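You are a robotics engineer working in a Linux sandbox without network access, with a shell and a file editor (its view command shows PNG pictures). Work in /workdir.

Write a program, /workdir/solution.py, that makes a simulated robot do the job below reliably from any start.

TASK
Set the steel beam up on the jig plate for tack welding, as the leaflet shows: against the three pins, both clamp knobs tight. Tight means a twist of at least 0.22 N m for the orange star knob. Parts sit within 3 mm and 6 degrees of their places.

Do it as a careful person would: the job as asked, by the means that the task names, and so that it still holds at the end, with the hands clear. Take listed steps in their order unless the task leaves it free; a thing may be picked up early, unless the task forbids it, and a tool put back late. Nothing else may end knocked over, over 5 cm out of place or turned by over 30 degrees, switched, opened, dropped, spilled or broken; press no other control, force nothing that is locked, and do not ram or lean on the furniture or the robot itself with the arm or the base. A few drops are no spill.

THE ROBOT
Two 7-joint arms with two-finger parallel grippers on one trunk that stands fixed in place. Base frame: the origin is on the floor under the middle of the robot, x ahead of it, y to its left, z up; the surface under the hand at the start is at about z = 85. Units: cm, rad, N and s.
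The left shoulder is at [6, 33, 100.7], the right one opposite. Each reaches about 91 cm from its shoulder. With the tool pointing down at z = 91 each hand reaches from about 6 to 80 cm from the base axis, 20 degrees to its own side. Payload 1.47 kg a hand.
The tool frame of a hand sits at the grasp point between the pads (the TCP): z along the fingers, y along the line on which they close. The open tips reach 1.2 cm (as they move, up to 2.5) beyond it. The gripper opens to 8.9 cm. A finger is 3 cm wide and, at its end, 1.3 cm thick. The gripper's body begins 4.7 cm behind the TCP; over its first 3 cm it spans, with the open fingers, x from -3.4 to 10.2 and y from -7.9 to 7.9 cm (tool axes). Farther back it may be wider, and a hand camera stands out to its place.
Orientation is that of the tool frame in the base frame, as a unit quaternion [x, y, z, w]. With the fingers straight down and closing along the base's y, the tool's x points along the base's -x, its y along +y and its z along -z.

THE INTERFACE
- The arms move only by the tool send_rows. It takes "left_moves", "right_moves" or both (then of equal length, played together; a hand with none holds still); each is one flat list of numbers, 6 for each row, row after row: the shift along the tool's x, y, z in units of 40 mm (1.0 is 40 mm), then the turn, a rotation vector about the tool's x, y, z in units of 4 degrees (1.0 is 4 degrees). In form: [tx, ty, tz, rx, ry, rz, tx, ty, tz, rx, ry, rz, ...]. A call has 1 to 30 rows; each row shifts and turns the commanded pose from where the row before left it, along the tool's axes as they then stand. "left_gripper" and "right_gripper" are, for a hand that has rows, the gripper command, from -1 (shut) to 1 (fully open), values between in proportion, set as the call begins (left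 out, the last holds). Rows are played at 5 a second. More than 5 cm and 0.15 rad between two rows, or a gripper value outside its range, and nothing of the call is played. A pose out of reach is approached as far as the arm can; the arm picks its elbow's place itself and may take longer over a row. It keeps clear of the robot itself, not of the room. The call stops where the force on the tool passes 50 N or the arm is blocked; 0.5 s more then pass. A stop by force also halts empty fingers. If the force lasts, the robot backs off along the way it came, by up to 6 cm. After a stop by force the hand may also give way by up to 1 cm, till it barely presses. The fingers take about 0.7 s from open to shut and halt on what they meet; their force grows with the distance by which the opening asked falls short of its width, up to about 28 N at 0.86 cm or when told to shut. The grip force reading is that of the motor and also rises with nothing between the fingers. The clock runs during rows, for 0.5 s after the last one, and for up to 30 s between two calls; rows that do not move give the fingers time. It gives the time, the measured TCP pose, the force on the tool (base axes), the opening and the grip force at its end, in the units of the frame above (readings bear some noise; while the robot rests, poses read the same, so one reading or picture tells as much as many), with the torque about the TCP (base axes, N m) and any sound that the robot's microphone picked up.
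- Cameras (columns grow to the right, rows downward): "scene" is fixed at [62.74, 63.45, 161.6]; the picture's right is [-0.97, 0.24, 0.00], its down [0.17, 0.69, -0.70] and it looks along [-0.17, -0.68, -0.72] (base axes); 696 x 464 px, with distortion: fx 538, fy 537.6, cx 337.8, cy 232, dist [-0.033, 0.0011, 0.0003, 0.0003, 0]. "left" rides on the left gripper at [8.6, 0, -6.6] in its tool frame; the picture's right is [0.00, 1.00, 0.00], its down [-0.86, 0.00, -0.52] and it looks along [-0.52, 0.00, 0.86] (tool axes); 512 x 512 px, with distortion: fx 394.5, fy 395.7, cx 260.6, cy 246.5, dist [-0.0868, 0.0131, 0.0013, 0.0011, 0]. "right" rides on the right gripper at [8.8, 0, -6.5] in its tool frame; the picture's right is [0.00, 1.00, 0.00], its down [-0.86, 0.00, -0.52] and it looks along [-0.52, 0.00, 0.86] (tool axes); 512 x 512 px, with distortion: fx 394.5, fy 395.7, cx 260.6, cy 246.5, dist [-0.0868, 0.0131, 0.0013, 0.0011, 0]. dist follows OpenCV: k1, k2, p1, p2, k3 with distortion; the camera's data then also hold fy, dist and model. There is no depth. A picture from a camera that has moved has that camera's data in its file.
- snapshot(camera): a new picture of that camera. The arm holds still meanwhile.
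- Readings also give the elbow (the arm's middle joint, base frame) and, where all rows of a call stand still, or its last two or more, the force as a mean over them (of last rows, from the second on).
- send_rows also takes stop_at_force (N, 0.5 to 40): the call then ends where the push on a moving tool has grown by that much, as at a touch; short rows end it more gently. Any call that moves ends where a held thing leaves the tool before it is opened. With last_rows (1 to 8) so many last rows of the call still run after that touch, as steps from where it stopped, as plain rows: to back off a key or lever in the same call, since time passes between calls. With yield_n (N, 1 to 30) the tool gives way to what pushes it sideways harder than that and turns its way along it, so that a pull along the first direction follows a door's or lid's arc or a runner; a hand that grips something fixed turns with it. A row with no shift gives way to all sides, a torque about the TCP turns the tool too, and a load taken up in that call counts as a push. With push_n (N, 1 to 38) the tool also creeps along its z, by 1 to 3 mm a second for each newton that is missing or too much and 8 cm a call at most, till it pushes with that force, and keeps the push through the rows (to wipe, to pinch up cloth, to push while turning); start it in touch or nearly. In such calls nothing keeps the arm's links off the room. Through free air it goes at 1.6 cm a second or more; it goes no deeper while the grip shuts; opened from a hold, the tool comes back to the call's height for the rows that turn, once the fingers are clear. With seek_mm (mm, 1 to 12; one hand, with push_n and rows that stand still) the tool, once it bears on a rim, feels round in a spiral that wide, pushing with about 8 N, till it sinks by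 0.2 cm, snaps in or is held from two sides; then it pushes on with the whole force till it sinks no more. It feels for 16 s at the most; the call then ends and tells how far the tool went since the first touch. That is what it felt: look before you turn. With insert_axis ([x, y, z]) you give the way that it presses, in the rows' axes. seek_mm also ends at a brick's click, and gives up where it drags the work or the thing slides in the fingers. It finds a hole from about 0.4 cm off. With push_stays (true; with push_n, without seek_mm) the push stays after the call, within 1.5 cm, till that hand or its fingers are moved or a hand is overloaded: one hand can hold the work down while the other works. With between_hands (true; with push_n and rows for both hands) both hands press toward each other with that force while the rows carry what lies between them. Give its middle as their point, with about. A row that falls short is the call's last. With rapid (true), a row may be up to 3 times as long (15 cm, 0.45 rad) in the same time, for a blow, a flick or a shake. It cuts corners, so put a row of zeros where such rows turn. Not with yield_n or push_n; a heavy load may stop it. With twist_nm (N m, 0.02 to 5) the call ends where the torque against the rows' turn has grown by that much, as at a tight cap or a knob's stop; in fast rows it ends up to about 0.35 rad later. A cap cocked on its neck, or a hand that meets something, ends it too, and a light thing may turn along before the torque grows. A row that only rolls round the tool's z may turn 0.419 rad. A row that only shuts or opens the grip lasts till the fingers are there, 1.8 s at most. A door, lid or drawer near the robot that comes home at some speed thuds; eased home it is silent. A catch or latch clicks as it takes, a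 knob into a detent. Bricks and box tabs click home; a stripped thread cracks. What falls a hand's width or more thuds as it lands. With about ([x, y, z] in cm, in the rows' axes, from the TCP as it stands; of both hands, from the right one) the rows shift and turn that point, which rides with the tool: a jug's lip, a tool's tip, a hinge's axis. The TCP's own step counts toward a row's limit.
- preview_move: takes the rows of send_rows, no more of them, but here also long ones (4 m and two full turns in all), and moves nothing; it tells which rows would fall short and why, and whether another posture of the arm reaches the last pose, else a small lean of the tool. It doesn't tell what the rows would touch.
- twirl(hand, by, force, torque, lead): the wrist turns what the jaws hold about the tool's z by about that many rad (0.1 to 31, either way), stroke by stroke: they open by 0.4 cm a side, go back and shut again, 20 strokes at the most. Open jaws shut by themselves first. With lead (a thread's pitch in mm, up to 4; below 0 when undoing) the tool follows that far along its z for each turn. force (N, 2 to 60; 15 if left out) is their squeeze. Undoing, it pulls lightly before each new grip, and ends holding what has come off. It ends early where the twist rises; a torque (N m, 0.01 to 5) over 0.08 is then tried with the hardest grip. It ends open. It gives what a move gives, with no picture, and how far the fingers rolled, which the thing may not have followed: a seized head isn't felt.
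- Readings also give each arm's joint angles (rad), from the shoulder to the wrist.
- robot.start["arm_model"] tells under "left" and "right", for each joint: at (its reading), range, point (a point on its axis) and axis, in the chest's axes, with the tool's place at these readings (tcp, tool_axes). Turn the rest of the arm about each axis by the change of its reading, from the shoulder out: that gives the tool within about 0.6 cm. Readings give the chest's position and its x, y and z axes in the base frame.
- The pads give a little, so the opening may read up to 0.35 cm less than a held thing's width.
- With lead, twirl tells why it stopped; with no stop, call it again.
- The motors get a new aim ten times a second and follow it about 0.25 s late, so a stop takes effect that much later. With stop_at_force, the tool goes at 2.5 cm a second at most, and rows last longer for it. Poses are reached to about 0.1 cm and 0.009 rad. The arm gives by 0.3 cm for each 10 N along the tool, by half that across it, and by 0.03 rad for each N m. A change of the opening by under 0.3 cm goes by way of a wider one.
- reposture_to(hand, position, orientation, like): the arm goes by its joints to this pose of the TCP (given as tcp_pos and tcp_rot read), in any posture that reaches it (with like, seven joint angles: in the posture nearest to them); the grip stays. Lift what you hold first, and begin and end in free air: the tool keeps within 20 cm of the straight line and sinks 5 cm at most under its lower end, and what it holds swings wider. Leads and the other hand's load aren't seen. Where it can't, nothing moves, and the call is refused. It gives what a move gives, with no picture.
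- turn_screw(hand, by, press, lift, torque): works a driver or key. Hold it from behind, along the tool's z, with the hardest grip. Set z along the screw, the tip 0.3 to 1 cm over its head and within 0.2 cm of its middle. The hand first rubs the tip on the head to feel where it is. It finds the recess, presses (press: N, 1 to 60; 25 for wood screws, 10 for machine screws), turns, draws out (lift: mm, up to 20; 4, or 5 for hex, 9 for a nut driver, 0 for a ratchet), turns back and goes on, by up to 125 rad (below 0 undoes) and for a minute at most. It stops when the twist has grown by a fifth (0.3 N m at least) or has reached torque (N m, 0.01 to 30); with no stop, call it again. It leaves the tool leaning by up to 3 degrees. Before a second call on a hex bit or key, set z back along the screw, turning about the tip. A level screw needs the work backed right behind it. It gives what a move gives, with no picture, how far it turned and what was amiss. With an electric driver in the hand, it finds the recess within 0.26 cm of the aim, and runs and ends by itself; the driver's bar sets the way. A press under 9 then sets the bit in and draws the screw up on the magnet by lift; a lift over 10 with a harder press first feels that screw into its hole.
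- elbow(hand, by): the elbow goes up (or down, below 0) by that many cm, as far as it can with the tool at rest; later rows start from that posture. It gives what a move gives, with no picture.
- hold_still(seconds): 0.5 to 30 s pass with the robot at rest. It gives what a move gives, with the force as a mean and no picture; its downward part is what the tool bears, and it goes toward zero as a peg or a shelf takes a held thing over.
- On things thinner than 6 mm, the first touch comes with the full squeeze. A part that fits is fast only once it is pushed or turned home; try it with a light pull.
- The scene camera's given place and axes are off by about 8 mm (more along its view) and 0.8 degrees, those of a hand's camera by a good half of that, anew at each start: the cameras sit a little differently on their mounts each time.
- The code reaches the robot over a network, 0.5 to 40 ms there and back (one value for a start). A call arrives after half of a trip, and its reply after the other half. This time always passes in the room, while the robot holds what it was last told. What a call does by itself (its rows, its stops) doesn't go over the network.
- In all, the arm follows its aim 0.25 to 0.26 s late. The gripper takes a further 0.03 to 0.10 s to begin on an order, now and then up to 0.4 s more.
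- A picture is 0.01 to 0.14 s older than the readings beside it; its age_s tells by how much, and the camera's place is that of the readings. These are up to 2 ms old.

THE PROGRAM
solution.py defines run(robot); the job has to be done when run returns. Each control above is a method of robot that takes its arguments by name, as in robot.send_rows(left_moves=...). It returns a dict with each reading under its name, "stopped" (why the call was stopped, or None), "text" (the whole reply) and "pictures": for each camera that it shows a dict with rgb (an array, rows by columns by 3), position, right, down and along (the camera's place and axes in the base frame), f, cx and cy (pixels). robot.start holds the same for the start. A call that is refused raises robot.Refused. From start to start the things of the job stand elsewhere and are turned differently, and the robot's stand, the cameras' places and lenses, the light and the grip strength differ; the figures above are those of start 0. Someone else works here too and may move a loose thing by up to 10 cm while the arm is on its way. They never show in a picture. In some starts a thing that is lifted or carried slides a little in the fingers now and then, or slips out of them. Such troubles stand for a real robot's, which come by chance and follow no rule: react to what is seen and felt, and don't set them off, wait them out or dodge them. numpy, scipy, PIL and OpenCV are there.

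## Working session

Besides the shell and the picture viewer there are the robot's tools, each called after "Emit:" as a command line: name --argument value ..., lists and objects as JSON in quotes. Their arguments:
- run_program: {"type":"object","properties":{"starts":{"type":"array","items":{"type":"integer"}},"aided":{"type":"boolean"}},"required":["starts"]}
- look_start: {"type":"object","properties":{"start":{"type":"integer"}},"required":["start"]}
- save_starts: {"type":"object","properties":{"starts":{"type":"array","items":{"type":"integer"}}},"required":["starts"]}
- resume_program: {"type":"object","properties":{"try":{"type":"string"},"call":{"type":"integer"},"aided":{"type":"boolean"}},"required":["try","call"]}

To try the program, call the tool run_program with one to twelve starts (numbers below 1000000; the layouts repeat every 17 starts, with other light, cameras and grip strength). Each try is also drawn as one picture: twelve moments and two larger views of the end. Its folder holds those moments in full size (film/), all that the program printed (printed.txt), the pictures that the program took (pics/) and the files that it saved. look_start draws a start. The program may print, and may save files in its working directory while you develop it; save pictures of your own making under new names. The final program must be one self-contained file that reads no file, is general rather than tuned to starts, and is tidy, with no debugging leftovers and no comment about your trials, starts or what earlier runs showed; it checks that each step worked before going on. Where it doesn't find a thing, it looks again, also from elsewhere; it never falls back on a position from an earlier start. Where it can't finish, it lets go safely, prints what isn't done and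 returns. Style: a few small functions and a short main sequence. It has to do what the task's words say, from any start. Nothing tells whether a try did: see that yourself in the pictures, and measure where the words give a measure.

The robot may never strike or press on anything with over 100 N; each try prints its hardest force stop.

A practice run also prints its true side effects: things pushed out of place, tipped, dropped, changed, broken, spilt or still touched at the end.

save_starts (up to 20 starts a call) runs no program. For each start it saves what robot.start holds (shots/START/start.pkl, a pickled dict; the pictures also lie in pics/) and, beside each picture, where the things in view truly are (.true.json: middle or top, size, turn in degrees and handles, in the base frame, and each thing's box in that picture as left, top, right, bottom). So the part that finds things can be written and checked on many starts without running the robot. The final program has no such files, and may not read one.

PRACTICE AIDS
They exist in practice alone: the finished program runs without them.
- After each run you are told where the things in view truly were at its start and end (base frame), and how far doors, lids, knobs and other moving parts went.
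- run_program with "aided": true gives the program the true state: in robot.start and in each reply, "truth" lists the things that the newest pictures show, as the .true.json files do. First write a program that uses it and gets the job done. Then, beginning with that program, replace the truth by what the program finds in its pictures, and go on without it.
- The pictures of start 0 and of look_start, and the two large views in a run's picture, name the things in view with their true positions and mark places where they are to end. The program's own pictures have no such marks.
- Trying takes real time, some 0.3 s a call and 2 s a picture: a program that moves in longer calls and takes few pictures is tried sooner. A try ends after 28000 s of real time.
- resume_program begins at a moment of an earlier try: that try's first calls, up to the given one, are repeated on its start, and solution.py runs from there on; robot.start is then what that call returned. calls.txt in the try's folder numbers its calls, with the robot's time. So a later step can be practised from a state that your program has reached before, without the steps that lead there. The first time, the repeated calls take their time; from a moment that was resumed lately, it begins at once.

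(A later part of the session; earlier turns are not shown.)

```bash
cd /workdir/dev; cat src/f_grasps.py src/g_handling.py
```

```text
# ---------------------------------------------------------------- how to get a part into the hand

PLAY = 1.2  # how much wider than a part the fingers open


@dataclass
class Handling:
    """How a kind of part is held, laid down and set in."""
    width: float
    yaws: tuple
    pinches: list  # from above, each as a cost, a point between the pads and the fingertips' least height
    pitches: tuple
    others: list  # from any side, each as a width, the axis along which the fingers close and a point
    rests: list  # the tilts in which it lies still
    entries: tuple  # the heights above its seat at which it must be in line
    slack: float = 0.2  # from how far above its seat it sinks in by itself
    short: float = 0.0  # how far above its seat the fingers must let go
    sways: tuple = (0,)  # how far it can lean in its holder


def pinches_along(axis, width, xs=(0,), ys=(0,), zs=(0,)):
    return [(width, axis, point) for point in grid(xs, ys, zs)]


PITCHES = (0, 7, 14, 20, 26, 32, -7, -14, -20)
UPRIGHT = np.eye(4)
HANDLING = {
    PIN: Handling(2.46, (0,), [(0, 0, 0, 1.8, 0.6)], PITCHES,
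                  pinches_along("y", 2.46, zs=[1.5]) + pinches_along("z", 4.4, ys=(-0.5, 0.5), zs=[0.8]),
                  [UPRIGHT, turn(y=90)], entries=(1.4,), slack=0.6),
    POST: Handling(2.3, (0,), [(0, 0, 0, 1.2, 0.3), (1, 0, 0, 1.4, 0.9)], PITCHES,
                   pinches_along("y", 2.3, zs=[1.0]) + pinches_along("z", 4.15, ys=(-0.5, 0.5), zs=[0.68]),
                   [UPRIGHT, turn(y=90)], entries=(1.4,), slack=0.6),
    WIDE: Handling(5.6, (0,), [(abs(x) + cost, x, 0, 0.3, low) for x in (0, -1.5, 1.5) for cost, low in ((0, -0.45), (3, 0.06))],
                   (0, 7, -7, 14, -14),
                   pinches_along("y", 5.6, (-3, 0, 3), zs=[0.3]) + pinches_along("z", 0.6, (-3, 0, 3), [1.5], [0.3]),
                   [UPRIGHT], entries=(0.85,), short=0.55),
    WEB: Handling(0.6, (0,), [(abs(x), x, 0, 3.5, 1.8) for x in (0, -1.5, 1.5)], (0, 14, -14, 26, -26),
                  pinches_along("z", 5.45, (-2.85, 2.85), zs=[2.22]) + pinches_along("z", 4.95, zs=[2.47])
                  + pinches_along("y", 0.6, (-3, 0, 3), zs=(1.2, 3.3)),
                  [turn(x=90), turn(x=-90)], entries=(0.5,), sways=(0, 5, -5, 9, -9, 12, -12)),
    GUSSET: Handling(0.6, (90,), [(0, 0, 0, 3.9, 3.3)], PITCHES + (38, 44, 50),
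                     pinches_along("y", 5.4, zs=[0.5]) + pinches_along("z", 4.4, zs=[2.2])
                     + pinches_along("x", 0.6, zs=[3.3]) + pinches_along("x", 0.6, ys=(-1.4, 1.4), zs=[1.2]),
                     [turn(y=90), turn(y=-90)], entries=(4.5, 2.3), short=1.35),
    STRAP: Handling(2.16, (90, -90), [(0, 0, -0.9, 0.5, -0.5), (1, 0, -0.9, 0.5, 0.1), (1.5, 0, 0.6, 0.5, -0.5)],
                    PITCHES + (38, 44),
                    pinches_along("x", 2.16, ys=(-4.8, -0.9), zs=[0.5]) + pinches_along("z", 1.0, ys=(-4.8, -0.9), zs=[0.5]),
                    [turn(x=8.3), turn(x=180), turn(y=90), turn(y=-90)], entries=(1.6,), slack=0.45),
    KNOB: Handling(3.35, (0,), [(0, 0, 0, 2.0, 0.5)], PITCHES,
                   pinches_along("y", 3.35, zs=[1.9]) + pinches_along("x", 3.45, zs=[1.9]),
                   [UPRIGHT, turn(x=53), turn(x=90)], entries=(0.7,)),
    NARROW: Handling(2.78, (0,), [(abs(x), x, 0, 0.3, -0.5) for x in (0, -1.5, 1.5)] + [(1, 0, 0, 0.3, 0.06)], (0, 7, -7, 14, -14),
                     pinches_along("y", 2.78, (-4, 0, 4), zs=[0.3]) + pinches_along("z", 0.6, (-4, 0, 4), zs=[0.3]),
                     [UPRIGHT], entries=(0.5,)),
}


def holds_from_above(handling):
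    for (cost, *point, low), yaw, pitch in itertools.product(handling.pinches, handling.yaws, handling.pitches):
        a = np.radians(pitch)
        depth = (point[2] - low - 1.55 * abs(np.sin(a))) / np.cos(a) - tip_depth(handling.width)
        yield Hold(handling.width, shift(*point) @ turn(z=yaw) @ DOWN @ turn(y=pitch) @ shift(z=depth), cost, True)


def holds_from_any_side(shape):
    closing = {"x": turn(z=90), "y": UPRIGHT, "z": turn(x=90)}
    for (width, axis, point), pitch, side, (cost, past) in itertools.product(
            HANDLING[shape].others, range(0, 360, 15), (0, 180), ((1, 0.9), (1.5, 0.24), (3, -0.12))):
        tool = shift(*point) @ closing[axis] @ turn(y=pitch) @ turn(z=side) @ shift(z=past - tip_depth(width))
        pads = carry(tool, grid(np.arange(-1.5, 1.6, 0.3), [width / 2 - 0.25, 0.25 - width / 2], [tip_depth(width) - 0.45]))
        if (depth_outside(pads, shape.solids).reshape(-1, 2).min(0).max() < 0
                and depth_outside(carry(inv(tool), shape.cloud), open_hand(width).solids).min() > 0.3):
            yield Hold(width, tool, cost + 0.2 * norm(point - shape.centre), shape in (PIN, POST, KNOB) and axis != "z")


@functools.cache
def holds_for(shape):
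    """All the distinct ways in which the hand can hold a kind of part."""
    holds, known = [], set()
    for hold in (*holds_from_above(HANDLING[shape]), *holds_from_any_side(shape)):
        if tuple(hold.tool.round(3).flat) not in known:
            known.update(tuple(tool.round(3).flat) for tool in shape.symmetries @ hold.tool)
            holds.append(hold)
    return holds


@functools.cache
def open_hand(width):
    """The hand, opened for a part of some width, and as far forward as its fingers come when they shut."""
    return Thing(hand_shape(width + PLAY), shift(z=tip_depth(width) - tip_depth(width + PLAY)))


def stances(arm, relief, poses, holds, rise):
    """What it costs an arm to hold a part and to lift it, for each of some poses and each hold."""
    tools = poses[:, None] @ np.array([hold.tool for hold in holds])
    lean, roll = np.degrees(np.arccos(-tools[..., 2, 2].clip(-1, 1))), arm.roll(tools)
    spare = np.minimum(arm.spare_reach(tools), arm.spare_reach(raised(tools, rise)))
    costs = (lean / 20 + 4 * abs(tools[..., 2, 1]) + 0.5 * (2 - spare).clip(0) + (abs(roll - 180) - 130).clip(0) / 30
             + abs(roll - arm.roll(arm.pose)) / 400 + [hold.cost for hold in holds])
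    costs[(lean > 65) | (abs(tools[..., 2, 1]) > 0.75) | (spare < 0.4) | (abs(roll - 180) > 169 - lean / 2)] = np.inf
    widths = np.array([hold.width for hold in holds])
    for width in set(widths):
        hand = open_hand(width)
        for points, margin, penalty in ((hand.corners, 0, np.inf),
                                        (hand.cloud, 0, np.inf), (hand.cloud, 0.2, 2), (hand.cloud, 0.6, 1.5)):
            tried = (costs < np.inf) & (widths == width)
            costs[tried] += np.where(relief.depths(carry(tools[tried], points), margin).max(1) > 0, penalty, 0)
    return costs


def best_way_round(arm, relief, shape, pose, hold, rise):
    """The pose, turned as the shape's symmetry allows, at which the arm has the hold best; with its cost."""
    costs = stances(arm, relief, pose @ shape.symmetries, [hold], rise)[:, 0]
    return costs.min(), pose @ shape.symmetries[costs.argmin()]


def sixths(costs):
    """From stances 15 degrees apart: by how many sixths of a turn, up to four, the hand can go clockwise from each."""
    free = np.cumprod([np.roll(costs < np.inf, n, 0) for n in range(17)], 0).sum(0)
    return (free - 1).clip(0) // 4


def seat_stances(arm, relief, shape, seat, holds, lenient=False):
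    """The ways round in which a part can go on its seat, and what it costs to set it in so with each hold."""
    handling = HANDLING[shape]
    poses = seat @ (PIN if shape is KNOB else shape).symmetries
    low, high = (handling.short + 0.3,) * 2 if lenient else (handling.short, handling.entries[0] + 0.4)
    costs = stances(arm, relief, raised(poses, low), holds, high - low)
    if shape is KNOB:
        costs += np.array([np.inf, 0.6, 0.3, 0.1, 0])[sixths(costs)] + [8 * (hold.tool[2, 2] > -0.998) for hold in holds]
    return poses, costs


def free_spots(bench, relief, shape, rests, count):
    """Poses in which a part can lie on the board with room round it.

    A long part may lie on the rails; a short one keeps off the holders' holes and the board's rim.
    """
    board, spots, long = bench.board.pose, [], shape.radius > 8
    holes = Relief(Thing(s, board @ holder) for s in (PIN, POST, WEB, GUSSET) for holder in HOLDERS[s] if shape.radius < 4)
    low, high = ((-17, -15.5), (17, 15.5)) if long else ((-15, -10), (15, 13.5))
    for _ in range(200 * count):
        pose = shift(*bench.dice.uniform(-14, 14, 2)) @ turn(z=15 * bench.dice.integers(24)) @ rests[len(spots) % len(rests)]
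        corners = carry(pose, shape.corners)
        if ((corners[:, :2] > low) & (corners[:, :2] < high)).all():
            pose = board @ raised(pose, -corners[:, 2].min())
            cloud = carry(pose, np.vstack([shape.cloud, (shape.cloud + shape.centre) / 2]))
            if max(relief.depths(cloud, 0.8).max(), holes.depths(cloud).max()) < (0.95 if long else 0.05):
                spots.append(raised(pose, relief.depths(cloud).max()))
        if len(spots) == count:
            break
    return spots


@dataclass
class Handover:
    """The left hand's hold, and the poses of the part at which it can take it from the right, the best first."""
    hold: Hold
    poses: np.ndarray


@functools.cache
def poses_in_the_air():
    poses = np.tile(np.eye(4), (4000, 1, 1))
    poses[:, :3, :3] = Rotation.random(len(poses), 0).as_matrix()
    return poses


def meetings(bench, shape, holds):
    """Poses of a part over the board at which the two hands can have these holds on it, with the least cost."""
    poses = shift(*carry(bench.board.pose, (-2, -4, 19))) @ poses_in_the_air() @ shift(*-shape.centre)
    costs = 0
    for arm, hold in zip(bench.arms, holds):
        tools = poses @ hold.tool
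        awry = np.degrees(np.arccos(tools[:, :3, 2] @ unit(np.array([0.3, -0.6 * arm.outward, -0.75]))))
        swing = abs(arm.roll(tools) - 180)
        costs = costs + (awry / 40) ** 2 + (swing / 120) ** 2 + 100 * ((awry > 65) | (swing > 130) | (arm.spare_reach(tools) < 2))
    order = np.argsort(costs)[:6]
    return costs[order[0]], poses[order]


def best_handover(bench, shape, giving, takings):
    """The cheapest handover from a hold of the right hand to one of some holds of the left, with its cost."""
    best, giver = (np.inf, None), open_hand(giving.width)
    for (cost, hold), symmetry in itertools.product(takings, shape.symmetries):
        taking, taker = Hold(hold.width, symmetry @ hold.tool), open_hand(hold.width)
        if cost < best[0] and angle(taking.tool[:3, 2], giving.tool[:3, 2]) > 60:
            room = gap(Thing(giver.shape, giving.tool @ giver.pose), Thing(taker.shape, taking.tool @ taker.pose))
            if room > 0.4:
                effort, poses = meetings(bench, shape, (taking, giving))
                if effort < 100:
                    best = min(best, (cost + effort + 2 * max(0, 1.2 - room), Handover(taking, poses)), key=lambda b: b[0])
    return best


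def straddle(part, relief, tool, band):
    """Centres the hand across the top band of a part and lowers it as far as it can go.

    Gives the pose, the width between the pads and how deep the part is between them.
    """
    local = carry(inv(tool), part.cloud)
    local = local[abs(local[:, 0]) < 1.5]
    across = local[local[:, 2] < local[:, 2].min() + band, 1]
    width = round(float(np.clip(np.ptp(across), 0.6, 7.6)), 1)
    tool = tool @ shift(y=(across.min() + across.max()) / 2)
    tool = raised(tool, relief.depths(carry(tool, open_hand(width).cloud), 0.2).max() + 0.08)
    x, y, z = carry(inv(tool), part.cloud).T
    return tool, width, (tip_depth(width) - z[(abs(x) < 1.5) & (abs(y) < (width + PLAY) / 2)]).max(initial=0)


def rough_hold(bench, part):
    """The arm and the pinch from above that get the most of an awkwardly lying part between the pads."""
    relief, options = bench.relief(), []
    points = np.vstack([part.centre, part.cloud[::len(part.cloud) // 10]])
    for arm, point in itertools.product(bench.arms, points):
        above = arm.within_reach(arm.join(np.r_[point + 4 * UP, 0, 0, 180]))
        for band in (9, 1.5):
            pinches = [straddle(part, relief, moved(above, -4 * UP) @ turn(z=spin), band) for spin in range(-150, 151, 15)]
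            narrowest = min(width for _, width, _ in pinches)
            options += [(0.6 * width - 0.5 * narrowest - min(depth, 2) + 0.08 * norm(point - part.centre) ** 2
                         + angle(tool[:3, 2], -UP) / 20 + 0.3 * bench.failures * bench.dice.random(),
                         arm, Hold(width, inv(part.pose) @ tool, rough=True))
                        for tool, width, depth in pinches if depth > 0.3 and arm.spare_reach(tool) > 0.4]
    if not options:
        raise Trouble(f"there is no way to get hold of the {part.shape.name}")
    note('rough', [(c, a.side, h.width, a.split(part.pose @ h.tool)) for c, a, h in [min(options, key=lambda option: option[0])]])  #dbg
    return min(options, key=lambda option: option[0])[1:]


def plan_move(bench, part, seat):
    """The first move on the cheapest way to a hold of the left hand in which a part can be set on its seat.

    Gives the arm, its hold, the part's pose as it is taken, and what follows: nothing, a handover, or a spot to lay it on.
    """
    shape, handling, holds, relief = part.shape, HANDLING[part.shape], holds_for(part.shape), bench.relief(part)
    doubt = bench.failures * bench.dice.random((2, len(holds)))

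    def table(poses, rise):
        return doubt + [[stances(arm, relief, p @ shape.symmetries, holds, rise).min(0) for arm in bench.arms] for p in poses]

    sways = handling.sways if part.pose[2, 2] > 0.999 else (0,)
    starts = [part.pose @ about((0, 0, 0.2), turn(x=sway)) for sway in sways]
    now = table(starts, 1.7) + np.abs(sways)[:, None, None] / 6
    onward, then = np.full(doubt.shape, np.inf), np.full(doubt.shape, None)
    onward[0] = np.where([hold.final for hold in holds], seat_stances(bench.left, relief, shape, seat, holds)[1].min(0), np.inf)
    if (now + onward).min() == np.inf and now.min() < np.inf:
        spots = free_spots(bench, relief, shape, handling.rests, 48)
        there = table(spots, 1) if spots else now[:1] + np.inf
        if shape.folds in (1, 2):
            takings = sorted(((c + 6, h) for c, h in zip(onward[0], holds) if c < np.inf), key=lambda t: t[0])[:10]
            for i in np.flatnonzero(np.minimum(now.min(0), there.min(0))[1] < 7):
                onward[1, i], then[1, i] = best_handover(bench, shape, holds[i], takings)
        for _ in range(3):
            via = there + (there + onward).min((1, 2), keepdims=True) + 3
            for i, j in np.argwhere(via.min(0) < onward):
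                onward[i, j], then[i, j] = via[:, i, j].min(), spots[via[:, i, j].argmin()]
    if (now + onward).min() == np.inf:
        return *rough_hold(bench, part), part.pose, None
    start, i, j = np.unravel_index((now + onward).argmin(), now.shape)
    taken = best_way_round(bench.arms[i], relief, shape, starts[start], holds[j], 1.7)[1]
    note('plan', shape.name, bench.arms[i].side, (now + onward).min(), 'width', holds[j].width, 'final' * holds[j].final, bench.arms[i].split(taken @ holds[j].tool), type(then[i, j]).__name__)  #dbg
    return bench.arms[i], holds[j], taken, then[i, j]
# ---------------------------------------------------------------- taking, passing on and laying down

IN_HAND = np.array([0.3, 0.1, 0.3, 0.005, 0.05, 0.02])


def clear_of(part, tool, width, height):
    """The pose, drawn upward along the pads till the fingertips are that high above a part."""
    way = unit(UP - tool[2, 1] * tool[:3, 1])
    tips = carry(tool, open_hand(width).corners)[:, 2].min()
    return moved(tool, way * (part.corners[:, 2].max() + height - tips) / way[2])


def close_on(arm, part, hold, tool):
    """Moves the open fingers over a part and shuts them."""
    touched = arm.go(tool, 0.6, stop_at_force=8)
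    if touched and norm((arm.pose - tool)[:3, 3]) > 0.4 and not hold.rough:
        raise Trouble(f"the fingers met something beside the {part.shape.name}")
    for _ in range(2):
        if norm(arm.force) < 4 and not touched and norm((arm.pose - tool)[:3, 3]) > 0.12:
            arm.play([tool])
    if touched:
        arm.slide(0.15 * UP)
    off = inv(tool) @ arm.pose
    arm.set_opening(0)
    note('gripped', off[:3, 3], arm.opening, arm.force, bool(touched))  #dbg
    if arm.opening < 0.25 or (abs(arm.opening - hold.width) > 0.4 and not hold.rough):
        raise Trouble(f"the fingers did not close on the {part.shape.name}")
    width = round(min(arm.opening, 7.6), 1) if hold.rough else hold.width
    arm.load, arm.hold = part, Hold(width, hold.tool @ shift(off[0, 3], 0, off[2, 3]), rough=hold.rough)
    part.pose = arm.pose @ inv(arm.hold.tool)


def grasp(bench, arm, part, hold, taken):
    """Grips a part; the left hand takes a last look at it first."""
    tool = inv(part.pose) @ taken @ hold.tool
    bench.travel(arm, clear_of(part, part.pose @ tool, hold.width, 3), hold.width + PLAY)
    if arm is bench.left:
        view, before = arm.look(), part.centre
        found = follow(bench, [part], [view], RESTING * 0.1, 0) or follow(bench, [part], [view], RESTING, 20)
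        note('take', part.shape.name, part.centre - before, bench.score([part], [view]))  #dbg
        show(view, bench.things)  #dbg
        if not found:
            raise Trouble(f"the {part.shape.name} is not where it was")
        if norm(part.centre - before) > 0.2:
            arm.go(clear_of(part, part.pose @ tool, hold.width, 1.5), 2)
    close_on(arm, part, hold, part.pose @ tool)


def take(bench, arm, part, hold, taken):
    """Grips a part and draws it out of its holder, or up from where it lies."""
    grasp(bench, arm, part, hold, taken)
    if arm.slide(2 * (taken[:3, 2] if taken[2, 2] > 0.95 else UP), 0.5, stop_at_force=25):
        raise Trouble(f"the {part.shape.name} does not come free")


def let_go(arm):
    """Opens the fingers and lifts them off the part."""
    part, arm.load = arm.load, None
    arm.set_opening(arm.hold.width + PLAY)
    arm.go(clear_of(part, arm.pose, arm.hold.width, 1.5), 1.5)


def slides(view, part, pads, others):
    """The likeliest poses to which a part may have slid and swung between the pads."""
    offsets, found = grid(np.arange(-1.2, 1.3, 0.1), [0], np.arange(-1, 1.9, 0.1)) @ pads[:3, :3].T, []
    for pitch in range(-48, 49, 4):
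        swung = Thing(part.shape, pads @ turn(y=pitch) @ inv(pads) @ part.pose)
        points, _, normals = view.trace(swung, others)
        if len(points) > 8:
            scores = view.edge_score(view.project(carry(swung.pose, points) + offsets[:, None]), normals)
            found.append((scores.max(), moved(swung.pose, offsets[scores.argmax()])))
    return [pose for _, pose in ranked(found)[:10]]


def evidence(part, view, others):
    """How strongly a view speaks for a held part's pose; edges along the pads, which a slide hardly moves, count less."""
    total = 0.0
    for *_, found, normals, clear in match_edges([part], [view], others, 1.0, 0):
        _, cell, crowd = np.unique(found // 6, axis=0, return_inverse=True, return_counts=True)
        total += (0.4 + 0.6 * normals[:, 1] ** 2) / crowd[cell.ravel()] @ (clear - 0.45)
    return total


def check_load(bench, arm, view):
    """Measures how the part sits in the fingers; tells whether it has slid far."""
    part, pads = arm.load, arm.pose @ shift(z=1.5)
    others = [t for t in bench.things if t is not part] + [bench.right.hand]

    def fitted(pose, capture, handicap):
        seen = Thing(part.shape, pose)
        align([seen], [view], others, IN_HAND, frame=pads, capture=capture)
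        return evidence(seen, view, others) - handicap, seen

    score, seen = best_of(fitted(part.pose, capture, 0) for capture in (0, 12))
    if agreement([seen], [view], others) < 0.65:
        score, seen = best_of([(score, seen)] + [fitted(pose, 0, 4) for pose in slides(view, part, pads, others)])
    shown = view.shows(part.cloud)
    change = norm(view.project(seen.cloud) - view.project(part.cloud), axis=1) @ shown / max(shown.sum(), 1)
    note('load', (inv(arm.pose) @ (seen.pose - part.pose))[:3, 3], np.degrees(rotvec(inv(arm.pose) @ seen.pose @ arm.hold.tool)), 'px', change, bench.score([part], [view]), agreement([seen], [view], others), score)  #dbg
    show(view, bench.things)  #dbg
    if change < 4 or score < 0.5:
        return False
    far = norm(seen.corners - part.corners, axis=1).max() > 0.7
    part.pose, arm.hold = seen.pose, Hold(arm.hold.width, inv(seen.pose) @ arm.pose)
    return far


def lower(arm, pose, beyond=0.5):
    """Lowers the load till it bears on something; tells how far above a pose that is."""
    stopped = arm.slide((pose[2, 3] - arm.load.pose[2, 3] - beyond) * UP, 0.2, stop_at_force=7)
    note('lower', arm.load.pose[:3, 3] - pose[:3, 3], arm.force, bool(stopped))  #dbg
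    return arm.load.pose[2, 3] - pose[2, 3]


def lay_down(bench, arm, spot):
    """Lays the load on a spot, gently."""
    part = arm.load
    spot = best_way_round(arm, bench.relief(part), part.shape, spot, arm.hold, 1)[1]
    note('lay down', carry(inv(bench.board.pose), spot[:3, 3]), arm.split(spot @ arm.hold.tool))  #dbg
    bench.travel(arm, raised(spot, arm.hold.room + 0.8) @ arm.hold.tool)
    if arm is bench.left and not arm.hold.rough:
        check_load(bench, arm, arm.look())
    if not arm.go(raised(spot, 1) @ arm.hold.tool, 0.5, stop_at_force=7):
        lower(arm, spot, 4)
    let_go(arm)
    part.pose = shift(*(part.pose - spot)[:2, 3]) @ spot


def put_away(bench, arm):
    """Lays the load anywhere on the board, as flat as the hold allows."""
    shape, relief, as_it_is = arm.load.shape, bench.relief(arm.load), [shift(*-arm.load.pose[:3, 3]) @ arm.load.pose]
    for rests, lift in ((HANDLING[shape].rests, 0), (as_it_is, 0.2), (as_it_is, 2))[arm.hold.rough:]:
        spots = [raised(spot, lift) for spot in free_spots(bench, relief, shape, rests, 30)]
        costs = [best_way_round(arm, relief, shape, spot, arm.hold, 1)[0] for spot in spots]
        if min(costs, default=np.inf) < np.inf:
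            return lay_down(bench, arm, spots[np.argmin(costs)])
    arm.slide(-15 * UP, 0.5, stop_at_force=7)
    return let_go(arm)


def hand_over(bench, handover):
    """The right hand holds its load out over the board, and the left takes it."""
    left, right = bench.arms
    part, hold = right.load, handover.hold
    bench.travel(right, handover.poses[0] @ right.hold.tool)
    note('handover', right.split(right.pose), left.split(part.pose @ hold.tool))  #dbg
    bench.travel(left, part.pose @ hold.tool @ shift(z=-9), hold.width + PLAY)
    if check_load(bench, right, left.look()):
        if gap(right.hand, Thing(open_hand(hold.width).shape, part.pose @ hold.tool)) < 0.2:
            raise Trouble(f"the {part.shape.name} has swung too far in the fingers")
        left.go(part.pose @ hold.tool @ shift(z=-9), 2)
    left.go(part.pose @ hold.tool @ shift(z=-5), 2)
    close_on(left, part, hold, part.pose @ hold.tool)
    right.load = None
    right.set_opening(right.hold.width + PLAY)
    right.go(right.pose @ shift(z=-12), 2)
    bench.park(right)


def fetch(bench, part, seat):
    """Gets a part into the left hand, held so that it can be set on its seat."""
    for _ in range(6):
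        arm, hold, taken, then = plan_move(bench, part, seat)
        if arm is bench.right:
            bench.park(bench.left)
        take(bench, arm, part, hold, taken)
        if hold.rough:
            put_away(bench, arm)
        elif then is None:
            return
        elif isinstance(then, Handover):
            return hand_over(bench, then)
        else:
            lay_down(bench, arm, then)
        if arm is bench.right:
            bench.park(arm)
        if examine(bench, part) < LIKELY:
            break
    raise Trouble(f"the {part.shape.name} does not lie as it should")
```

```bash
cd /workdir/dev; cat src/h_plate.py src/i_job.py; cat devtail.py
```

```text
# ---------------------------------------------------------------- drawing the plate within reach

HOOK = 2.4  # the fingers' opening round a stud
MOST_PULLS = 7


@functools.cache
def needed_tools(step):
    """The tool poses in the plate's frame of which one must be in reach for a step."""
    poses, lean = raised(step.place, HANDLING[step.shape].entries[0] + 0.4) @ step.shape.symmetries, 1 if step.shape is KNOB else 27
    tools = np.concatenate([poses @ hold.tool for hold in holds_from_above(HANDLING[step.shape])])
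    return tools[-tools[:, 2, 2] > np.cos(np.radians(lean))]


def shortfall(arm, plates, wanted):
    """For poses of the plate, by how much the tool poses that the job needs lack some spare reach, in all."""
    return sum((wanted - arm.spare_reach(plates[..., None, :, :] @ needed_tools(step)).max(-1)).clip(0)
               for step in STEPS if step.shape not in (PIN, POST))


def pulled(plate, stud, pull):
    """Where the plate gets to when a stud is pulled along; friction spread over its face resists its turning."""
    for _ in range(3):
        at = carry(plate, (*stud, 0))
        lever = at - plate[:3, 3]
        spin = np.cross(lever, pull / 3)[2] / (10 ** 2 + lever @ lever)
        plate = moved(about(at, twist([0, 0, 0, 0, 0, spin])) @ plate, pull / 3)
    return plate


def plate_margins(bench, plates):
    """How much room the plate has beyond the needed toward the board, the other things near it and the bench's edge."""
    rim = carry(shift(z=-0.5), edge_points([rectangle((-12.5, 12.5), (-10, 10), 0)], 1.5)[0])
    points = carry(plates, rim).reshape(-1, 3)
    top, leaflet = bench.scenery
    near = [t for t in (bench.board, leaflet, *bench.loose()) if t.corners[:, 2].min() < plates[0, 2, 3] - 1.6]
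    margins = [depth_outside(points, t.solids).reshape(len(plates), -1).min(1) - 0.8 for t in near]
    overhang = top.shape.corners[:, 1].min() - carry(inv(top.pose) @ plates, rim)[..., 1].min(1)
    return np.array(margins + [1.2 - overhang])


def plan_pull(bench):
    """The first of the few pulls on the studs that best bring the work within the left arm's reach."""
    arm, allowed = bench.left, plate_margins(bench, bench.plate.pose[None]).clip(max=0)

    def drawbacks(plates):
        margins = plate_margins(bench, plates)
        return 4 * shortfall(arm, plates, 1.2) + 0.4 * (2.8 - margins[0]).clip(0) + 100 * (margins < allowed).any(0)

    pulls = [(stud, length * way) for stud in STUDS for length in (1.5, 3, 5) for way in circle(1, 0, sides=18)
             if all(stud != at or angle(way, pull) > 50 for at, pull in bench.stalled)]
    front, best = [(0.0, bench.plate.pose, None)], (drawbacks(bench.plate.pose[None])[0], None)
    for _ in range(min(4, MOST_PULLS - bench.pulls)):
        tries = [(cost + 1.5 + 0.15 * norm(pull), pulled(plate, stud, pull), first or (stud, pull))
                 for cost, plate, first in front for stud, pull in pulls
                 if max(norm((carry(plate, (*stud, 0)) + s * pull - arm.shoulder)[:2]) for s in (0, 1)) < 80]
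        if not tries:
            break
        plates = np.array([t[1] for t in tries])
        costs = np.array([t[0] for t in tries]) + drawbacks(plates)
        order = np.argsort(costs)
        _, distinct = np.unique(plates[order][:, :2, [0, 3]].dot(np.diag([12, 1])).round(), axis=0, return_index=True)
        front = [tries[i] for i in order[np.sort(distinct)[:14]] if costs[i] < 100]
        if costs[order[0]] < best[0]:
            best = (costs[order[0]], tries[order[0]][2])
    return best[1]


def over_stud(arm, stud, pull):
    """The pose of the hand round the top of a stud, with a pad toward the pull and leaning as far as the whole pull needs."""
    tools = [shift(*stud) @ turn(z=np.degrees(np.arctan2(pull[1], pull[0])) + side) @ DOWN @ shift(z=1 - tip_depth(HOOK))
             for side in (90, -90)]
    tool = min(tools, key=lambda t: abs(arm.roll(t) - 180) + 0.2 * abs(arm.roll(t) - arm.roll(arm.pose)))
    for offset in (3 * UP, pull + unit(pull)):
        tool = moved(arm.within_reach(moved(tool, offset), stud + offset), -offset)
    return tool


def pull_stud(bench, stud, pull):
    """Puts the fingers over a stud and draws it along with one pad, making up for what the arm gives."""
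    arm, way, bench.pulls = bench.left, unit(pull), bench.pulls + 1
    tool = over_stud(arm, carry(bench.plate.pose, (*stud, STUD_TOP - 1.2)), pull)
    bench.travel(arm, raised(tool, 4), HOOK)
    if not arm.go(tool, 0.6, stop_at_force=8):
        start, sent = arm.pose, 0
        for _ in range(3):
            left_to_go = (pull + 1.1 * way - (arm.pose - start)[:3, 3]) * [1, 1, 0]
            if norm(left_to_go) < 0.4 or arm.slide(left_to_go, 0.5):
                break
            sent += left_to_go
        note('pulled', arm.force, (arm.pose - start)[:3, 3], arm.split(arm.pose))  #dbg
        arm.slide((arm.pose - start)[:3, 3] - sent - 0.8 * way if norm(arm.force) > 15 else -0.8 * way, 0.6)
    arm.go(raised(arm.pose, 5), 2)


def draw_nearer(bench, stud, pull):
    """Pulls the plate and finds it anew; a pull that hardly moved it is not tried again."""
    before = bench.plate.pose
    pull_stud(bench, stud, pull)
    relocate_jig(bench)
    if norm(carry(bench.plate.pose - before, (*stud, 0))) < 0.4 * norm(pull):
        bench.stalled.append((stud, pull))
# ---------------------------------------------------------------- setting the parts in

OFF_THE_PINS = np.array([0.4, -0.4, 0])
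LEAD = 0.125  # of the studs' thread, per turn
TIGHT = 0.35  # N m


def follow_jig(bench, view):
    """Corrects the places of the plate and of the beam on it from a new view."""
    if not follow(bench, [bench.plate] + bench.fitted(PIN, POST, STRAP, KNOB), [view], RESTING * 0.1, 0):
        raise Trouble("the jig plate is not where it was")
    beam = bench.fitted(WIDE, *ON_BEAM)
    if beam and not follow(bench, beam, [view], RESTING * 0.1, 0):
        follow(bench, beam, [view], RESTING, 40)


def line_up(arm, pose):
    """Comes down on a pose in short steps, each of which takes out what the arm's friction left over."""
    for height in (0.85, 0.55, 0.3, 0.2, 0.15):
        tool = arm.within_reach(raised(pose, height) @ arm.hold.tool)
        touched = arm.play(arm.way(arm.pose, tool, 0.5) if arm.pose[2, 3] - tool[2, 3] > 1 else [tool], stop_at_force=7)
        if touched or (height < 0.6 and norm((arm.load.pose - pose)[:2, 3]) < 0.06):
            break
    note('lined up', arm.load.pose[:3, 3] - pose[:3, 3], np.degrees(rotvec(arm.load.pose @ inv(pose))), bool(touched))  #dbg
    return not touched


def bring(bench, step):
    """Carries the load over its seat and lines it up just short of going in; gives the seat, turned as the load is."""
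    arm, entries = bench.left, HANDLING[step.shape].entries
    for _ in range(3):
        poses, costs = seat_stances(arm, bench.relief(arm.load), step.shape, bench.seat(step), [arm.hold], lenient=True)
        if costs.min() == np.inf:
            raise Trouble(f"the {step.shape.name} cannot be set in as it is held")
        way_round = shift(*OFF_THE_PINS * (step.shape is WIDE)) @ inv(bench.seat(step)) @ poses[costs.argmin()]
        bench.travel(arm, raised(bench.seat(step) @ way_round, entries[0] + 1.3) @ arm.hold.tool)
        view = arm.look()
        follow_jig(bench, view)
        if not check_load(bench, arm, view):
            break
    seat = bench.seat(step) @ way_round
    all(line_up(arm, raised(seat, entry)) for entry in entries)
    return seat


def push_down(arm, **seek):
    arm.play([arm.pose] * (3 if seek else 8), push_n=10, insert_axis=(-arm.pose[2, :3]).tolist(), **seek)
    note('push', seek, arm.load.pose[:3, 3], arm.force)  #dbg


def goes_in(arm, seat):
    """Lowers the load into its seat, pushing and feeling for the way in if need be.

    Over the beam, which would be dragged along, it feels by lifting and coming down a little aside.
    """
    handling, start = HANDLING[arm.load.shape], arm.pose
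    goal, loose = raised(seat, handling.short + 0.5 * bool(handling.short)), arm.load.shape in ON_BEAM
    if lower(arm, goal) < handling.slack:
        return True
    push_down(arm, **{} if loose else {"seek_mm": 4})
    for offset in np.vstack([circle(r, 0.2, sides=4) for r in (0.16, 0.32)]) if loose else ():
        if lower(arm, goal) < handling.slack:
            return True
        arm.slide(0.4 * UP)
        arm.go(moved(start, seat[:3, :3] @ offset), 0.3, stop_at_force=7)
    return lower(arm, goal) < handling.slack


def insert(bench, step):
    arm = bench.left
    for _ in range(2):
        if goes_in(arm, bring(bench, step)):
            return
        arm.go(raised(arm.pose, HANDLING[step.shape].entries[0] + 0.5), 0.5, stop_at_force=25)
    raise Trouble(f"the {step.shape.name} does not go in")


def slide_to_pins(bench):
    """Slides the beam, by the held part, against the two side pins and then against the end pin."""
    arm, plate = bench.left, bench.plate.pose
    arm.slide((0.12 + 0.03 * max(arm.force[2] + 2, 0)) * UP)
    for direction in ((0, 1, 0), (-1, 0, 0)):
        way = plate[:3, :3] @ direction
        left_to_go = ((plate @ BEAM)[:3, 3] - arm.load.pose[:3, 3]) @ way
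        stopped = arm.slide(way * (max(left_to_go, 0) + 0.5), 0.1, stop_at_force=10)
        note('slide', (inv(plate) @ arm.load.pose)[:3, 3], arm.force, bool(stopped))  #dbg


def beam_is_home(bench):
    return mismatch(WIDE, bench.fitted(WIDE)[0].pose, bench.plate.pose @ BEAM) < 0.2


def push_beam_home(bench):
    """Takes the beam by its web, turns it square and slides it back against the pins."""
    arm, web, hold = bench.left, bench.fitted(WEB)[0], holds_for(WEB)[0]
    grasp(bench, arm, web, hold, best_way_round(arm, bench.relief(web), WEB, web.pose, hold, 0)[1])
    square = min(bench.plate.pose @ shift(*OFF_THE_PINS) @ BEAM @ WEB.symmetries, key=lambda p: norm(p - web.pose))
    arm.go(raised(square, web.pose[2, 3] - square[2, 3]) @ arm.hold.tool, 0.3, stop_at_force=20)
    slide_to_pins(bench)
    let_go(arm)
    for part in bench.fitted(WIDE, *ON_BEAM):
        part.pose = bench.plate.pose @ part.step.place


def twirl_down(arm):
    """Runs the held knob down its stud with the wrist alone; tells whether it got tight."""
    for _ in range(5):
        reply = arm.read(arm.robot.twirl(hand=arm.side, by=31, force=25, torque=TIGHT, lead=10 * LEAD))
        if "torque asked for" in (reply["stopped"] or ""):
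            return True
    return False


def wind_down(bench, stud):
    """Runs the held knob down its stud by strokes of a leaning hand; tells whether two in a row found it tight."""
    arm, knob, stops = bench.left, bench.left.load, 0
    first = shift(*stud[:2], knob.pose[2, 3]) @ turn(z=heading(knob.pose))
    span = 60 * max(1, sixths(stances(arm, bench.relief(knob), first @ PIN.symmetries, [arm.hold], 0))[0, 0])
    for _ in range(10 * 360 // span):
        start = arm.pose
        stopped = arm.play([about(stud, turn(z=-span * share)) @ start for share in eased(span / 6)],
                           twist_nm=TIGHT, push_n=4, insert_axis=(-start[2, :3]).tolist())
        went = (heading(start @ inv(arm.pose)) + 20) % 360 - 20
        note('stroke', went, arm.load.pose[:3, 3] - stud, arm.force, arm.torque, arm.opening, (stopped or '')[:60])  #dbg
        stops = stops + 1 if stopped and (went < 15 or not stops) else 0
        if stops == 2:
            return True
        arm.set_opening(arm.hold.width + PLAY)
        first = raised(first, max(-LEAD * went / 360, stud[2] - first[2, 3]))
        arm.play([first @ turn(z=-went * (1 - share)) @ arm.hold.tool for share in eased(went / 7.5)])
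        arm.play([first @ arm.hold.tool])
        arm.set_opening(0)
    return False


def tighten(bench, step):
    """Screws the held knob tight, and lets go of it."""
    arm = bench.left
    try:
        if not (twirl_down(arm) if angle(arm.pose[:3, 2], -UP) < 4 else wind_down(bench, bench.seat(step)[:3, 3])):
            raise Trouble("the star knob does not get tight")
    finally:
        let_go(arm)


def set_in(bench, step):
    """Sets the held part into its place, and lets go of it."""
    arm = bench.left
    if step.shape in (WIDE, KNOB):
        lower(arm, bring(bench, step))
    else:
        insert(bench, step)
    if step.shape in (WIDE, WEB):
        slide_to_pins(bench)
    tighten(bench, step) if step.shape is KNOB else let_go(arm)


def sits(bench, part, seat, views):
    """Tells whether some views show a part on its seat, and notes its pose if so."""
    guesses = [seat @ turn(z=a) for a in range(0, 60, 5)] if part.shape is KNOB else [seat]
    others = [t for t in bench.things if t is not part]
    seen = max((Thing(part.shape, guess) for guess in guesses), key=lambda guess: agreement([guess], views, others))
    align([seen], views, others, LOOSE * 0.2)
    off, score = inv(seat) @ seen.pose, agreement([seen], views, others)
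    note('confirm', part.shape.name, off[:3, 3], np.degrees(rotvec(off)), score)  #dbg
    show(views[0], others + [seen])  #dbg
    if score < 0.42 or norm(off[:3, 3]) > 0.3 or angle(off[:3, 2], UP) > 6:
        return False
    part.pose = seat @ turn(z=heading(off) * (part.shape in (KNOB, STRAP)))
    return True


def confirm(bench, part, step):
    """Checks that a part sits in its place: from where the hand is, and from two sides if that leaves doubt."""
    view = bench.left.look()
    follow_jig(bench, view)
    if not sits(bench, part, bench.seat(step), [view]):
        if not sits(bench, part, bench.seat(step), bench.views_of(part.centre, 17 + part.shape.radius, (110, 250))):
            raise Trouble(f"the {part.shape.name} does not sit in its place")
    part.step = step


def retighten(bench, knob, step):
    """Grips a knob that stands on its stud, and tightens it."""
    arm, holds = bench.left, list(holds_from_above(HANDLING[KNOB]))
    poses, costs = (table[::4] for table in seat_stances(arm, bench.relief(knob), KNOB, knob.pose, holds))
    i, j = np.unravel_index(costs.argmin(), costs.shape)
    if costs[i, j] == np.inf:
        raise Trouble("the star knob is out of reach")
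    grasp(bench, arm, knob, holds[j], poses[i])
    tighten(bench, step)


def fit(bench, step):
    """Does one step of the leaflet."""
    if step.shape is NARROW:
        relocate_jig(bench)
    seat = bench.seat(step)
    part = bench.at_work = min((p for p in bench.loose() if p.shape is step.shape), key=lambda p: norm((p.pose - seat)[:3, 3]))
    off = inv(seat) @ part.pose
    if step.shape is KNOB and norm(off[:2, 3]) < 0.3 and off[2, 3] < 1 and angle(off[:3, 2], UP) < 8:
        retighten(bench, part, step)
    elif mismatch(step.shape, seat, part.pose) > 0.3 or bench.failures > 2:
        fetch(bench, part, seat)
        set_in(bench, step)
    confirm(bench, part, step)


# ---------------------------------------------------------------- the job

def free_hands(bench):
    """Lays down what the hands hold, and opens them."""
    for arm in bench.arms:
        for _ in range(2):
            with contextlib.suppress(Trouble):
                if arm.load and not arm.load.step and arm.opening > 0.25:
                    put_away(bench, arm)
        arm.load = None
        arm.set_opening(min(arm.opening + PLAY, 8.9))


def recover(bench):
    """Frees the hands, and finds the jig, the board and the part that gave trouble anew."""
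    free_hands(bench)
    if bench.at_work in bench.loose():
        bench.forget(bench.at_work)
    bench.park(bench.right)
    relocate_jig(bench)
    relocate_board(bench)


def advance(bench, step):
    """Does what must come before a step, one thing at a time, and then the step."""
    if bench.last_seen or step.shape in bench.missing():
        search_bench(bench, [step.shape])
    elif shortfall(bench.left, bench.plate.pose, 0.5) and not bench.fitted(POST) and (pull := plan_pull(bench)):
        note('pull', pull, 'expect', pulled(bench.plate.pose, *pull)[:3, 3], heading(pulled(bench.plate.pose, *pull)))  #dbg
        draw_nearer(bench, *pull)
    elif bench.fitted(WEB) and not bench.fitted(KNOB) and not beam_is_home(bench):
        relocate_jig(bench)
        note('beam off', (inv(bench.plate.pose @ BEAM) @ bench.fitted(WIDE)[0].pose)[:3, 3], heading(inv(bench.plate.pose) @ bench.fitted(WIDE)[0].pose))  #dbg
        if bench.fitted(WEB) and not beam_is_home(bench):
            push_beam_home(bench)
            relocate_jig(bench)
    else:
        fit(bench, step)


def work_through(bench):
    """Takes the steps in their order, going back to any that has come undone, and recovers from trouble."""
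    tries, failures, troubled = collections.Counter(), collections.Counter(), False
    while bench.to_do():
        step = bench.to_do()[0]
        tries[step], bench.failures = tries[step] + 1, failures[step]
        if tries[step] > 30 or failures[step] > 8:
            raise Trouble(f"the {step.shape.name} could not be set in")
        try:
            recover(bench) if troubled else advance(bench, step)
            troubled = False
        except (Trouble, bench.robot.Refused) as trouble:
            print(f"Trying again: {trouble}.")
            failures[step], troubled = failures[step] + 1, True


def check_work(bench):
    """Takes a last look at the jig from two sides."""
    views = relocate(bench, bench.plate, bench.fitted(*HOLDERS), 27)
    follow(bench, bench.fitted(WIDE, *ON_BEAM), views, RESTING * 0.3, 8)
    note('final', [bench.score([part], views) for part in bench.parts], mismatch(WIDE, bench.fitted(WIDE)[0].pose, bench.plate.pose @ BEAM))  #dbg
    if mismatch(WIDE, bench.fitted(WIDE)[0].pose, bench.plate.pose @ BEAM) > 0.3:
        raise Trouble("the beam has moved off the pins")


def prepare(bench):
    """Finds everything, starting afresh after trouble."""
    for _ in range(3):
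        try:
            return survey(bench)
        except Trouble as trouble:
            print(f"Looking again: {trouble}.")
    raise Trouble("the things for the job were not all found")


def run(robot):
    bench = Bench(robot)
    try:
        prepare(bench)
        work_through(bench)
        check_work(bench)
        print("The beam is set up against the pins and both knobs are tight.")
    except (Trouble, robot.Refused) as trouble:
        print(f"Stopped: {trouble}. Not set in: {', '.join(step.shape.name for step in bench.to_do()) or 'nothing'}.")
    with contextlib.suppress(Trouble, robot.Refused):
        free_hands(bench)
        bench.park(bench.left)


# ================= development wrapper =================
import pickle, time, traceback, base64, zlib
np.set_printoptions(precision=2, suppress=True, linewidth=200)
LOG = []
class Spy:
    def __init__(s, robot):
        s._r = robot; s.start = robot.start; s.Refused = robot.Refused; s.calls = 0; s.t = 0; s.t0 = time.time()
    def __getattr__(s, name):
        f = getattr(s._r, name)
        def g(**k):
            if time.time() - s.t0 > CAP: note('PRINT out of real time'); raise SystemExit
            r = f(**k); s.calls += 1; s.t = r.get('time_s', s.t); s.last = r
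            side = 'right' if ('right_moves' in k or k.get('hand') == 'right' or k.get('camera') == 'right') else 'left'
            extra = [l for l in r['text'].split('\n') if not l.split(':')[0].startswith(('left_', 'right_', 'time_s', 'chest', 'left joints allow', 'right joints allow'))]
            if name == 'snapshot': LOG.append('      #%d snapshot %s age %s' % (s.calls, k['camera'], r['pictures'][k['camera']].get('age_s')))
            elif name != 'preview_move':
                LOG.append('      #%d t%.1f %s n%d %s p%s F%s T%s w%.2f J%s e%.0f %s' % (s.calls, s.t, name, len(k.get(side + '_moves', [])) // 6, {a: b for a, b in k.items() if 'moves' not in a and a != 'camera'}, r[side + '_tcp_pos'], r[side + '_force'], r[side + '_wrist_torque'], r[side + '_gripper_width'], np.round(r[side + '_joint angles'], 1).tolist(), r[side + '_elbow'][2], '' if name == 'snapshot' else ' | '.join(extra).replace('the force on the tool changed by as much as was asked; the commanded pose now lies on the row\'s line, as far along as the tool got', 'touch')))
            return r
        return g
SPY = None
def _fmt(x):
    if isinstance(x, (float, np.floating)): return '%.2f' % x
    if isinstance(x, (list, tuple)): return '(' + ' '.join(map(_fmt, x)) + ')'
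    return str(x)
def note(*a): LOG.append(' '.join(map(_fmt, a)))
def show(view, things):
    im = cv2.resize(np.clip(view.colour[..., ::-1], 0, 255).astype(np.uint8), None, fx=2, fy=2, interpolation=cv2.INTER_CUBIC)
    for t in things:
        for p in view.trace(t, things)[1]: cv2.circle(im, tuple(np.rint(((p + .5) * 2 - .5) * 16).astype(int)), 14, (0, 0, 255), -1, cv2.LINE_AA, 4)
    cv2.imwrite('o%03d.jpg' % SPY.calls, im)
    pickle.dump(dict(truth=SPY.last.get('truth'), tool=view.tool, mount=view.mount, things=[(t.shape.name, t.pose, bool(t.step)) for t in things]), open('o%03d.pkl' % SPY.calls, 'wb'))
SHAPES = {s.name: s for s in (PLATE, BOARD, *HOLDERS)}
def save_state(bench, step):
    pack = lambda t: t and (t.shape.name, t.pose, t.step and STEPS.index(t.step), t.shape.corners)
    d = dict(step=step, calls=SPY.calls, mounts=[bench.left.mount, bench.right.mount], parts=[pack(t) for t in bench.parts], scenery=[pack(t) for t in bench.scenery], **{k: pack(getattr(bench, k)) for k in ('plate', 'board')})
    pickle.dump(d, open('state%02d.pkl' % step, 'wb'))
def load_state(bench, d):
    un = lambda t: t and Thing(SHAPES.get(t[0]) or slab_shape(t[0], t[3]), t[1], None if t[2] is None else STEPS[t[2]])
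    bench.left.mount[:], bench.right.mount[:] = d['mounts']; bench.parts = [un(t) for t in d['parts']]
    for k in ('plate', 'board'): setattr(bench, k, un(d[k]))
    bench.scenery = [un(t) for t in d['scenery']]
_run, _fit, _survey, _print = run, fit, survey, print
def print(*a):
    note('PRINT', *a); _print(*a)
    if sum(l.startswith('PRINT') for l in LOG) > PATIENCE or a[0].startswith('Looking'): raise SystemExit
def fit(bench, step):
    i = STEPS.index(step)
    note('=== step', i, step.shape.name, 'call', SPY.calls, 't', SPY.t, 'cpu', time.process_time())
    if not bench.failures: save_state(bench, i)
    if i >= STOP: raise SystemExit
    return _fit(bench, step)
def survey(bench):
    if STATE: SPY.calls = STATE['calls']; load_state(bench, STATE)
    else: _survey(bench)
def run(robot):
    global SPY
    SPY = Spy(robot); t0 = time.time()
    if STATE: SPY.start = dict(STATE_START, **robot.start)
    try: _run(SPY)
    except SystemExit: pass
    except Exception: note(traceback.format_exc()); _print(traceback.format_exc()[-400:])
    note('end t', SPY.t, 'calls', SPY.calls, 'real', time.time() - t0, 'cpu', time.process_time()); _print(LOG[-1])
    open('log.txt', 'w').write('\n'.join(LOG) + '\n')
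```

```bash
cd /workdir/dev; ./lg 024_start93 '=== step 11' 'PRINT' 330 | head -60; ls ../runs/024_start93*; 
```

```text
=== step 11 star knob call 478 t 1285.50 cpu 464.45
plan star knob left 0.75 width 3.35 final [ 42.96  -4.82  89.91  -0.     0.   151.46] NoneType
travel 11 95.01
#479 t1290.8 n13 {'g': 0.02} p[43.16, -4.95, 94.99] F[0.0, 0.2, -0.1] T[0.02, -0.01, 0.01] w4.52 e128 stops so far: 1
follow star knob [0.01 0.01 0.  ] -0.34 0.84
take star knob [0.01 0.01 0.  ] 0.84
#481 t1293.8 n10 {'stop_at_force': 8} p[42.62, -4.46, 90.02] F[0.1, -0.2, 0.1] T[0.02, -0.02, 0.01] w4.52 e128 stops so far: 1
#482 t1294.6 n1 {} p[42.96, -4.88, 89.92] F[-0.4, 0.1, 0.2] T[0.01, -0.02, 0.02] w4.52 e128 stops so far: 1
#483 t1295.8 n1 {'g': -1.0} p[42.96, -4.86, 89.91] F[0.9, 0.2, 0.2] T[0.02, -0.01, 0.0] w3.36 e128 stops so far: 1
gripped [ 0.07  0.02 -0.01] 3.36 [0.9 0.2 0.2] False
#484 t1297.1 n4 {'stop_at_force': 25} p[43.05, -4.86, 91.89] F[0.6, -0.1, -0.4] T[-0.02, 0.01, -0.02] w3.36 e128 stops so far: 1
travel 24 94.85
#485 t1303.4 n25 {} p[74.66, 24.82, 94.99] F[0.6, -0.3, 0.3] T[0.03, -0.03, 0.0] w3.36 e113 stops so far: 1
follow jig plate [0.03 0.04 0.  ] -0.12 0.64
follow wide flange [0.03 0.08 0.  ] -0.08 0.60
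load [-0.08 -0.03  0.1 ] [-0.11 -0.15  0.54] px 1.70 0.28 0.69 14.81
#487 t1305.3 n1 {'stop_at_force': 7} p[74.44, 25.04, 94.32] F[0.4, -0.2, -1.2] T[0.03, 0.01, -0.02] w3.36 e114 stops so far: 1
#488 t1306.0 n1 {'stop_at_force': 7} p[74.55, 25.07, 93.98] F[0.0, 0.2, -0.6] T[-0.03, -0.01, -0.02] w3.36 e115 stops so far: 1
lined up [0.01 0.06 0.46] [ 0.19 -0.55  0.14] False
#489 t1307.3 n9 {'stop_at_force': 7} p[74.5, 24.98, 93.51] F[-0.8, -0.7, -3.8] T[0.02, -0.06, -0.03] w3.27 e115 stops so far: 1 | stopped in row 4 (left hand): touch
lower [-0.05 -0.03  0.69] [-0.8 -0.7 -3.8] True
#490 t1327.8 twirl n0 {'hand': 'left', 'by': 31, 'force': 25, 'torque': 0.35, 'lead': 1.25} p[74.56, 25.25, 93.7] F[-0.5, 0.2, 0.6] T[0.02, -0.01, 0.03] w0.02 e114 heard: thud | stops so far: 1 | fingers rolled: 3.14 | strokes: 2 | stopped: the grip shut on nothing
#491 t1329.9 twirl n0 {'hand': 'left', 'by': 31, 'force': 25, 'torque': 0.35, 'lead': 1.25} p[74.56, 25.25, 93.7] F[0.2, -0.3, -0.2] T[0.01, -0.03, 0.01] w0.02 e114 stops so far: 1 | fingers rolled: 0.0 | strokes: 0 | stopped: the jaws are shut, and hold nothing
#492 t1331.9 twirl n0 {'hand': 'left', 'by': 31, 'force': 25, 'torque': 0.35, 'lead': 1.25} p[74.56, 25.25, 93.7] F[1.0, 0.1, 0.3] T[0.03, -0.05, -0.01] w0.02 e114 stops so far: 1 | fingers rolled: 0.0 | strokes: 0 | stopped: the jaws are shut, and hold nothing
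#493 t1334.0 twirl n0 {'hand': 'left', 'by': 31, 'force': 25, 'torque': 0.35, 'lead': 1.25} p[74.56, 25.25, 93.7] F[-0.2, 0.2, 0.4] T[-0.01, -0.02, -0.03] w0.02 e114 stops so far: 1 | fingers rolled: 0.0 | strokes: 0 | stopped: the jaws are shut, and hold nothing
#494 t1336.0 twirl n0 {'hand': 'left', 'by': 31, 'force': 25, 'torque': 0.35, 'lead': 1.25} p[74.56, 25.25, 93.7] F[0.4, -0.4, -0.4] T[0.0, -0.04, 0.0] w0.02 e114 stops so far: 1 | fingers rolled: 0.0 | strokes: 0 | stopped: the jaws are shut, and hold nothing
#495 t1337.2 n1 {'g': 0.02} p[74.56, 25.25, 93.7] F[0.0, 0.1, -0.7] T[0.01, 0.0, 0.01] w4.54 e114 stops so far: 1
#496 t1338.5 n4 {} p[74.6, 25.19, 97.32] F[-0.3, -0.7, 0.3] T[-0.02, -0.01, -0.01] w4.54 e114 stops so far: 1
PRINT Trying again: the star knob does not get tight.
calls.txt
film
film.png
log.txt
o035.jpg
o035.pkl
o069.jpg
o069.pkl
o075.jpg
o075.pkl
o084.jpg
o084.pkl
o086.jpg
o086.pkl
o091.jpg
o091.pkl
o097.jpg
o097.pkl
o099.jpg
o099.pkl
o1001.jpg
o1001.pkl
o1007.jpg
o1007.pkl
o1013.jpg
o1013.pkl
o1049.jpg
o1049.pkl
o105.jpg
o105.pkl
o112.jpg
o112.pkl
o122.jpg
o122.pkl
o133.jpg
o133.pkl
o145.jpg
o145.pkl
o150.jpg
o150.pkl
o156.jpg
o156.pkl
o165.jpg
o165.pkl
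o167.jpg
o167.pkl
o173.jpg
o173.pkl
o189.jpg
o189.pkl
o191.jpg
o191.pkl
o197.jpg
o197.pkl
o213.jpg
o213.pkl
o215.jpg
o215.pkl
o253.jpg
o253.pkl
o309.jpg
o309.pkl
o325.jpg
o325.pkl
o327.jpg
o327.pkl
o353.jpg
o353.pkl
o381.jpg
o381.pkl
o399.jpg
o399.pkl
o416.jpg
o416.pkl
o418.jpg
o418.pkl
o424.jpg
o424.pkl
o431.jpg
o431.pkl
o433.jpg
o433.pkl
o439.jpg
o439.pkl
o448.jpg
o448.pkl
o450.jpg
o450.pkl
o456.jpg
o456.pkl
o465.jpg
o465.pkl
o467.jpg
o467.pkl
o472.jpg
o472.pkl
o478.jpg
o478.pkl
o480.jpg
o480.pkl
o486.jpg
o486.pkl
o521.jpg
o521.pkl
o527.jpg
o527.pkl
o533.jpg
o533.pkl
o547.jpg
o547.pkl
o553.jpg
o553.pkl
o559.jpg
o559.pkl
o605.jpg
o605.pkl
o611.jpg
o611.pkl
o627.jpg
o627.pkl
o633.jpg
o633.pkl
o669.jpg
o669.pkl
o685.jpg
o685.pkl
o691.jpg
o691.pkl
o734.jpg
o734.pkl
o764.jpg
o764.pkl
o770.jpg
o770.pkl
o776.jpg
o776.pkl
o782.jpg
o782.pkl
o806.jpg
o806.pkl
o812.jpg
o812.pkl
o818.jpg
o818.pkl
o824.jpg
o824.pkl
o870.jpg
o870.pkl
o905.jpg
o905.pkl
o911.jpg
o911.pkl
o957.jpg
o957.pkl
o963.jpg
o963.pkl
o969.jpg
o969.pkl
o995.jpg
o995.pkl
pics
printed.txt
solution.py
state00.pkl
state01.pkl
state02.pkl
state03.pkl
state04.pkl
state05.pkl
state06.pkl
state07.pkl
state08.pkl
state09.pkl
state10.pkl
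state11.pkl
```

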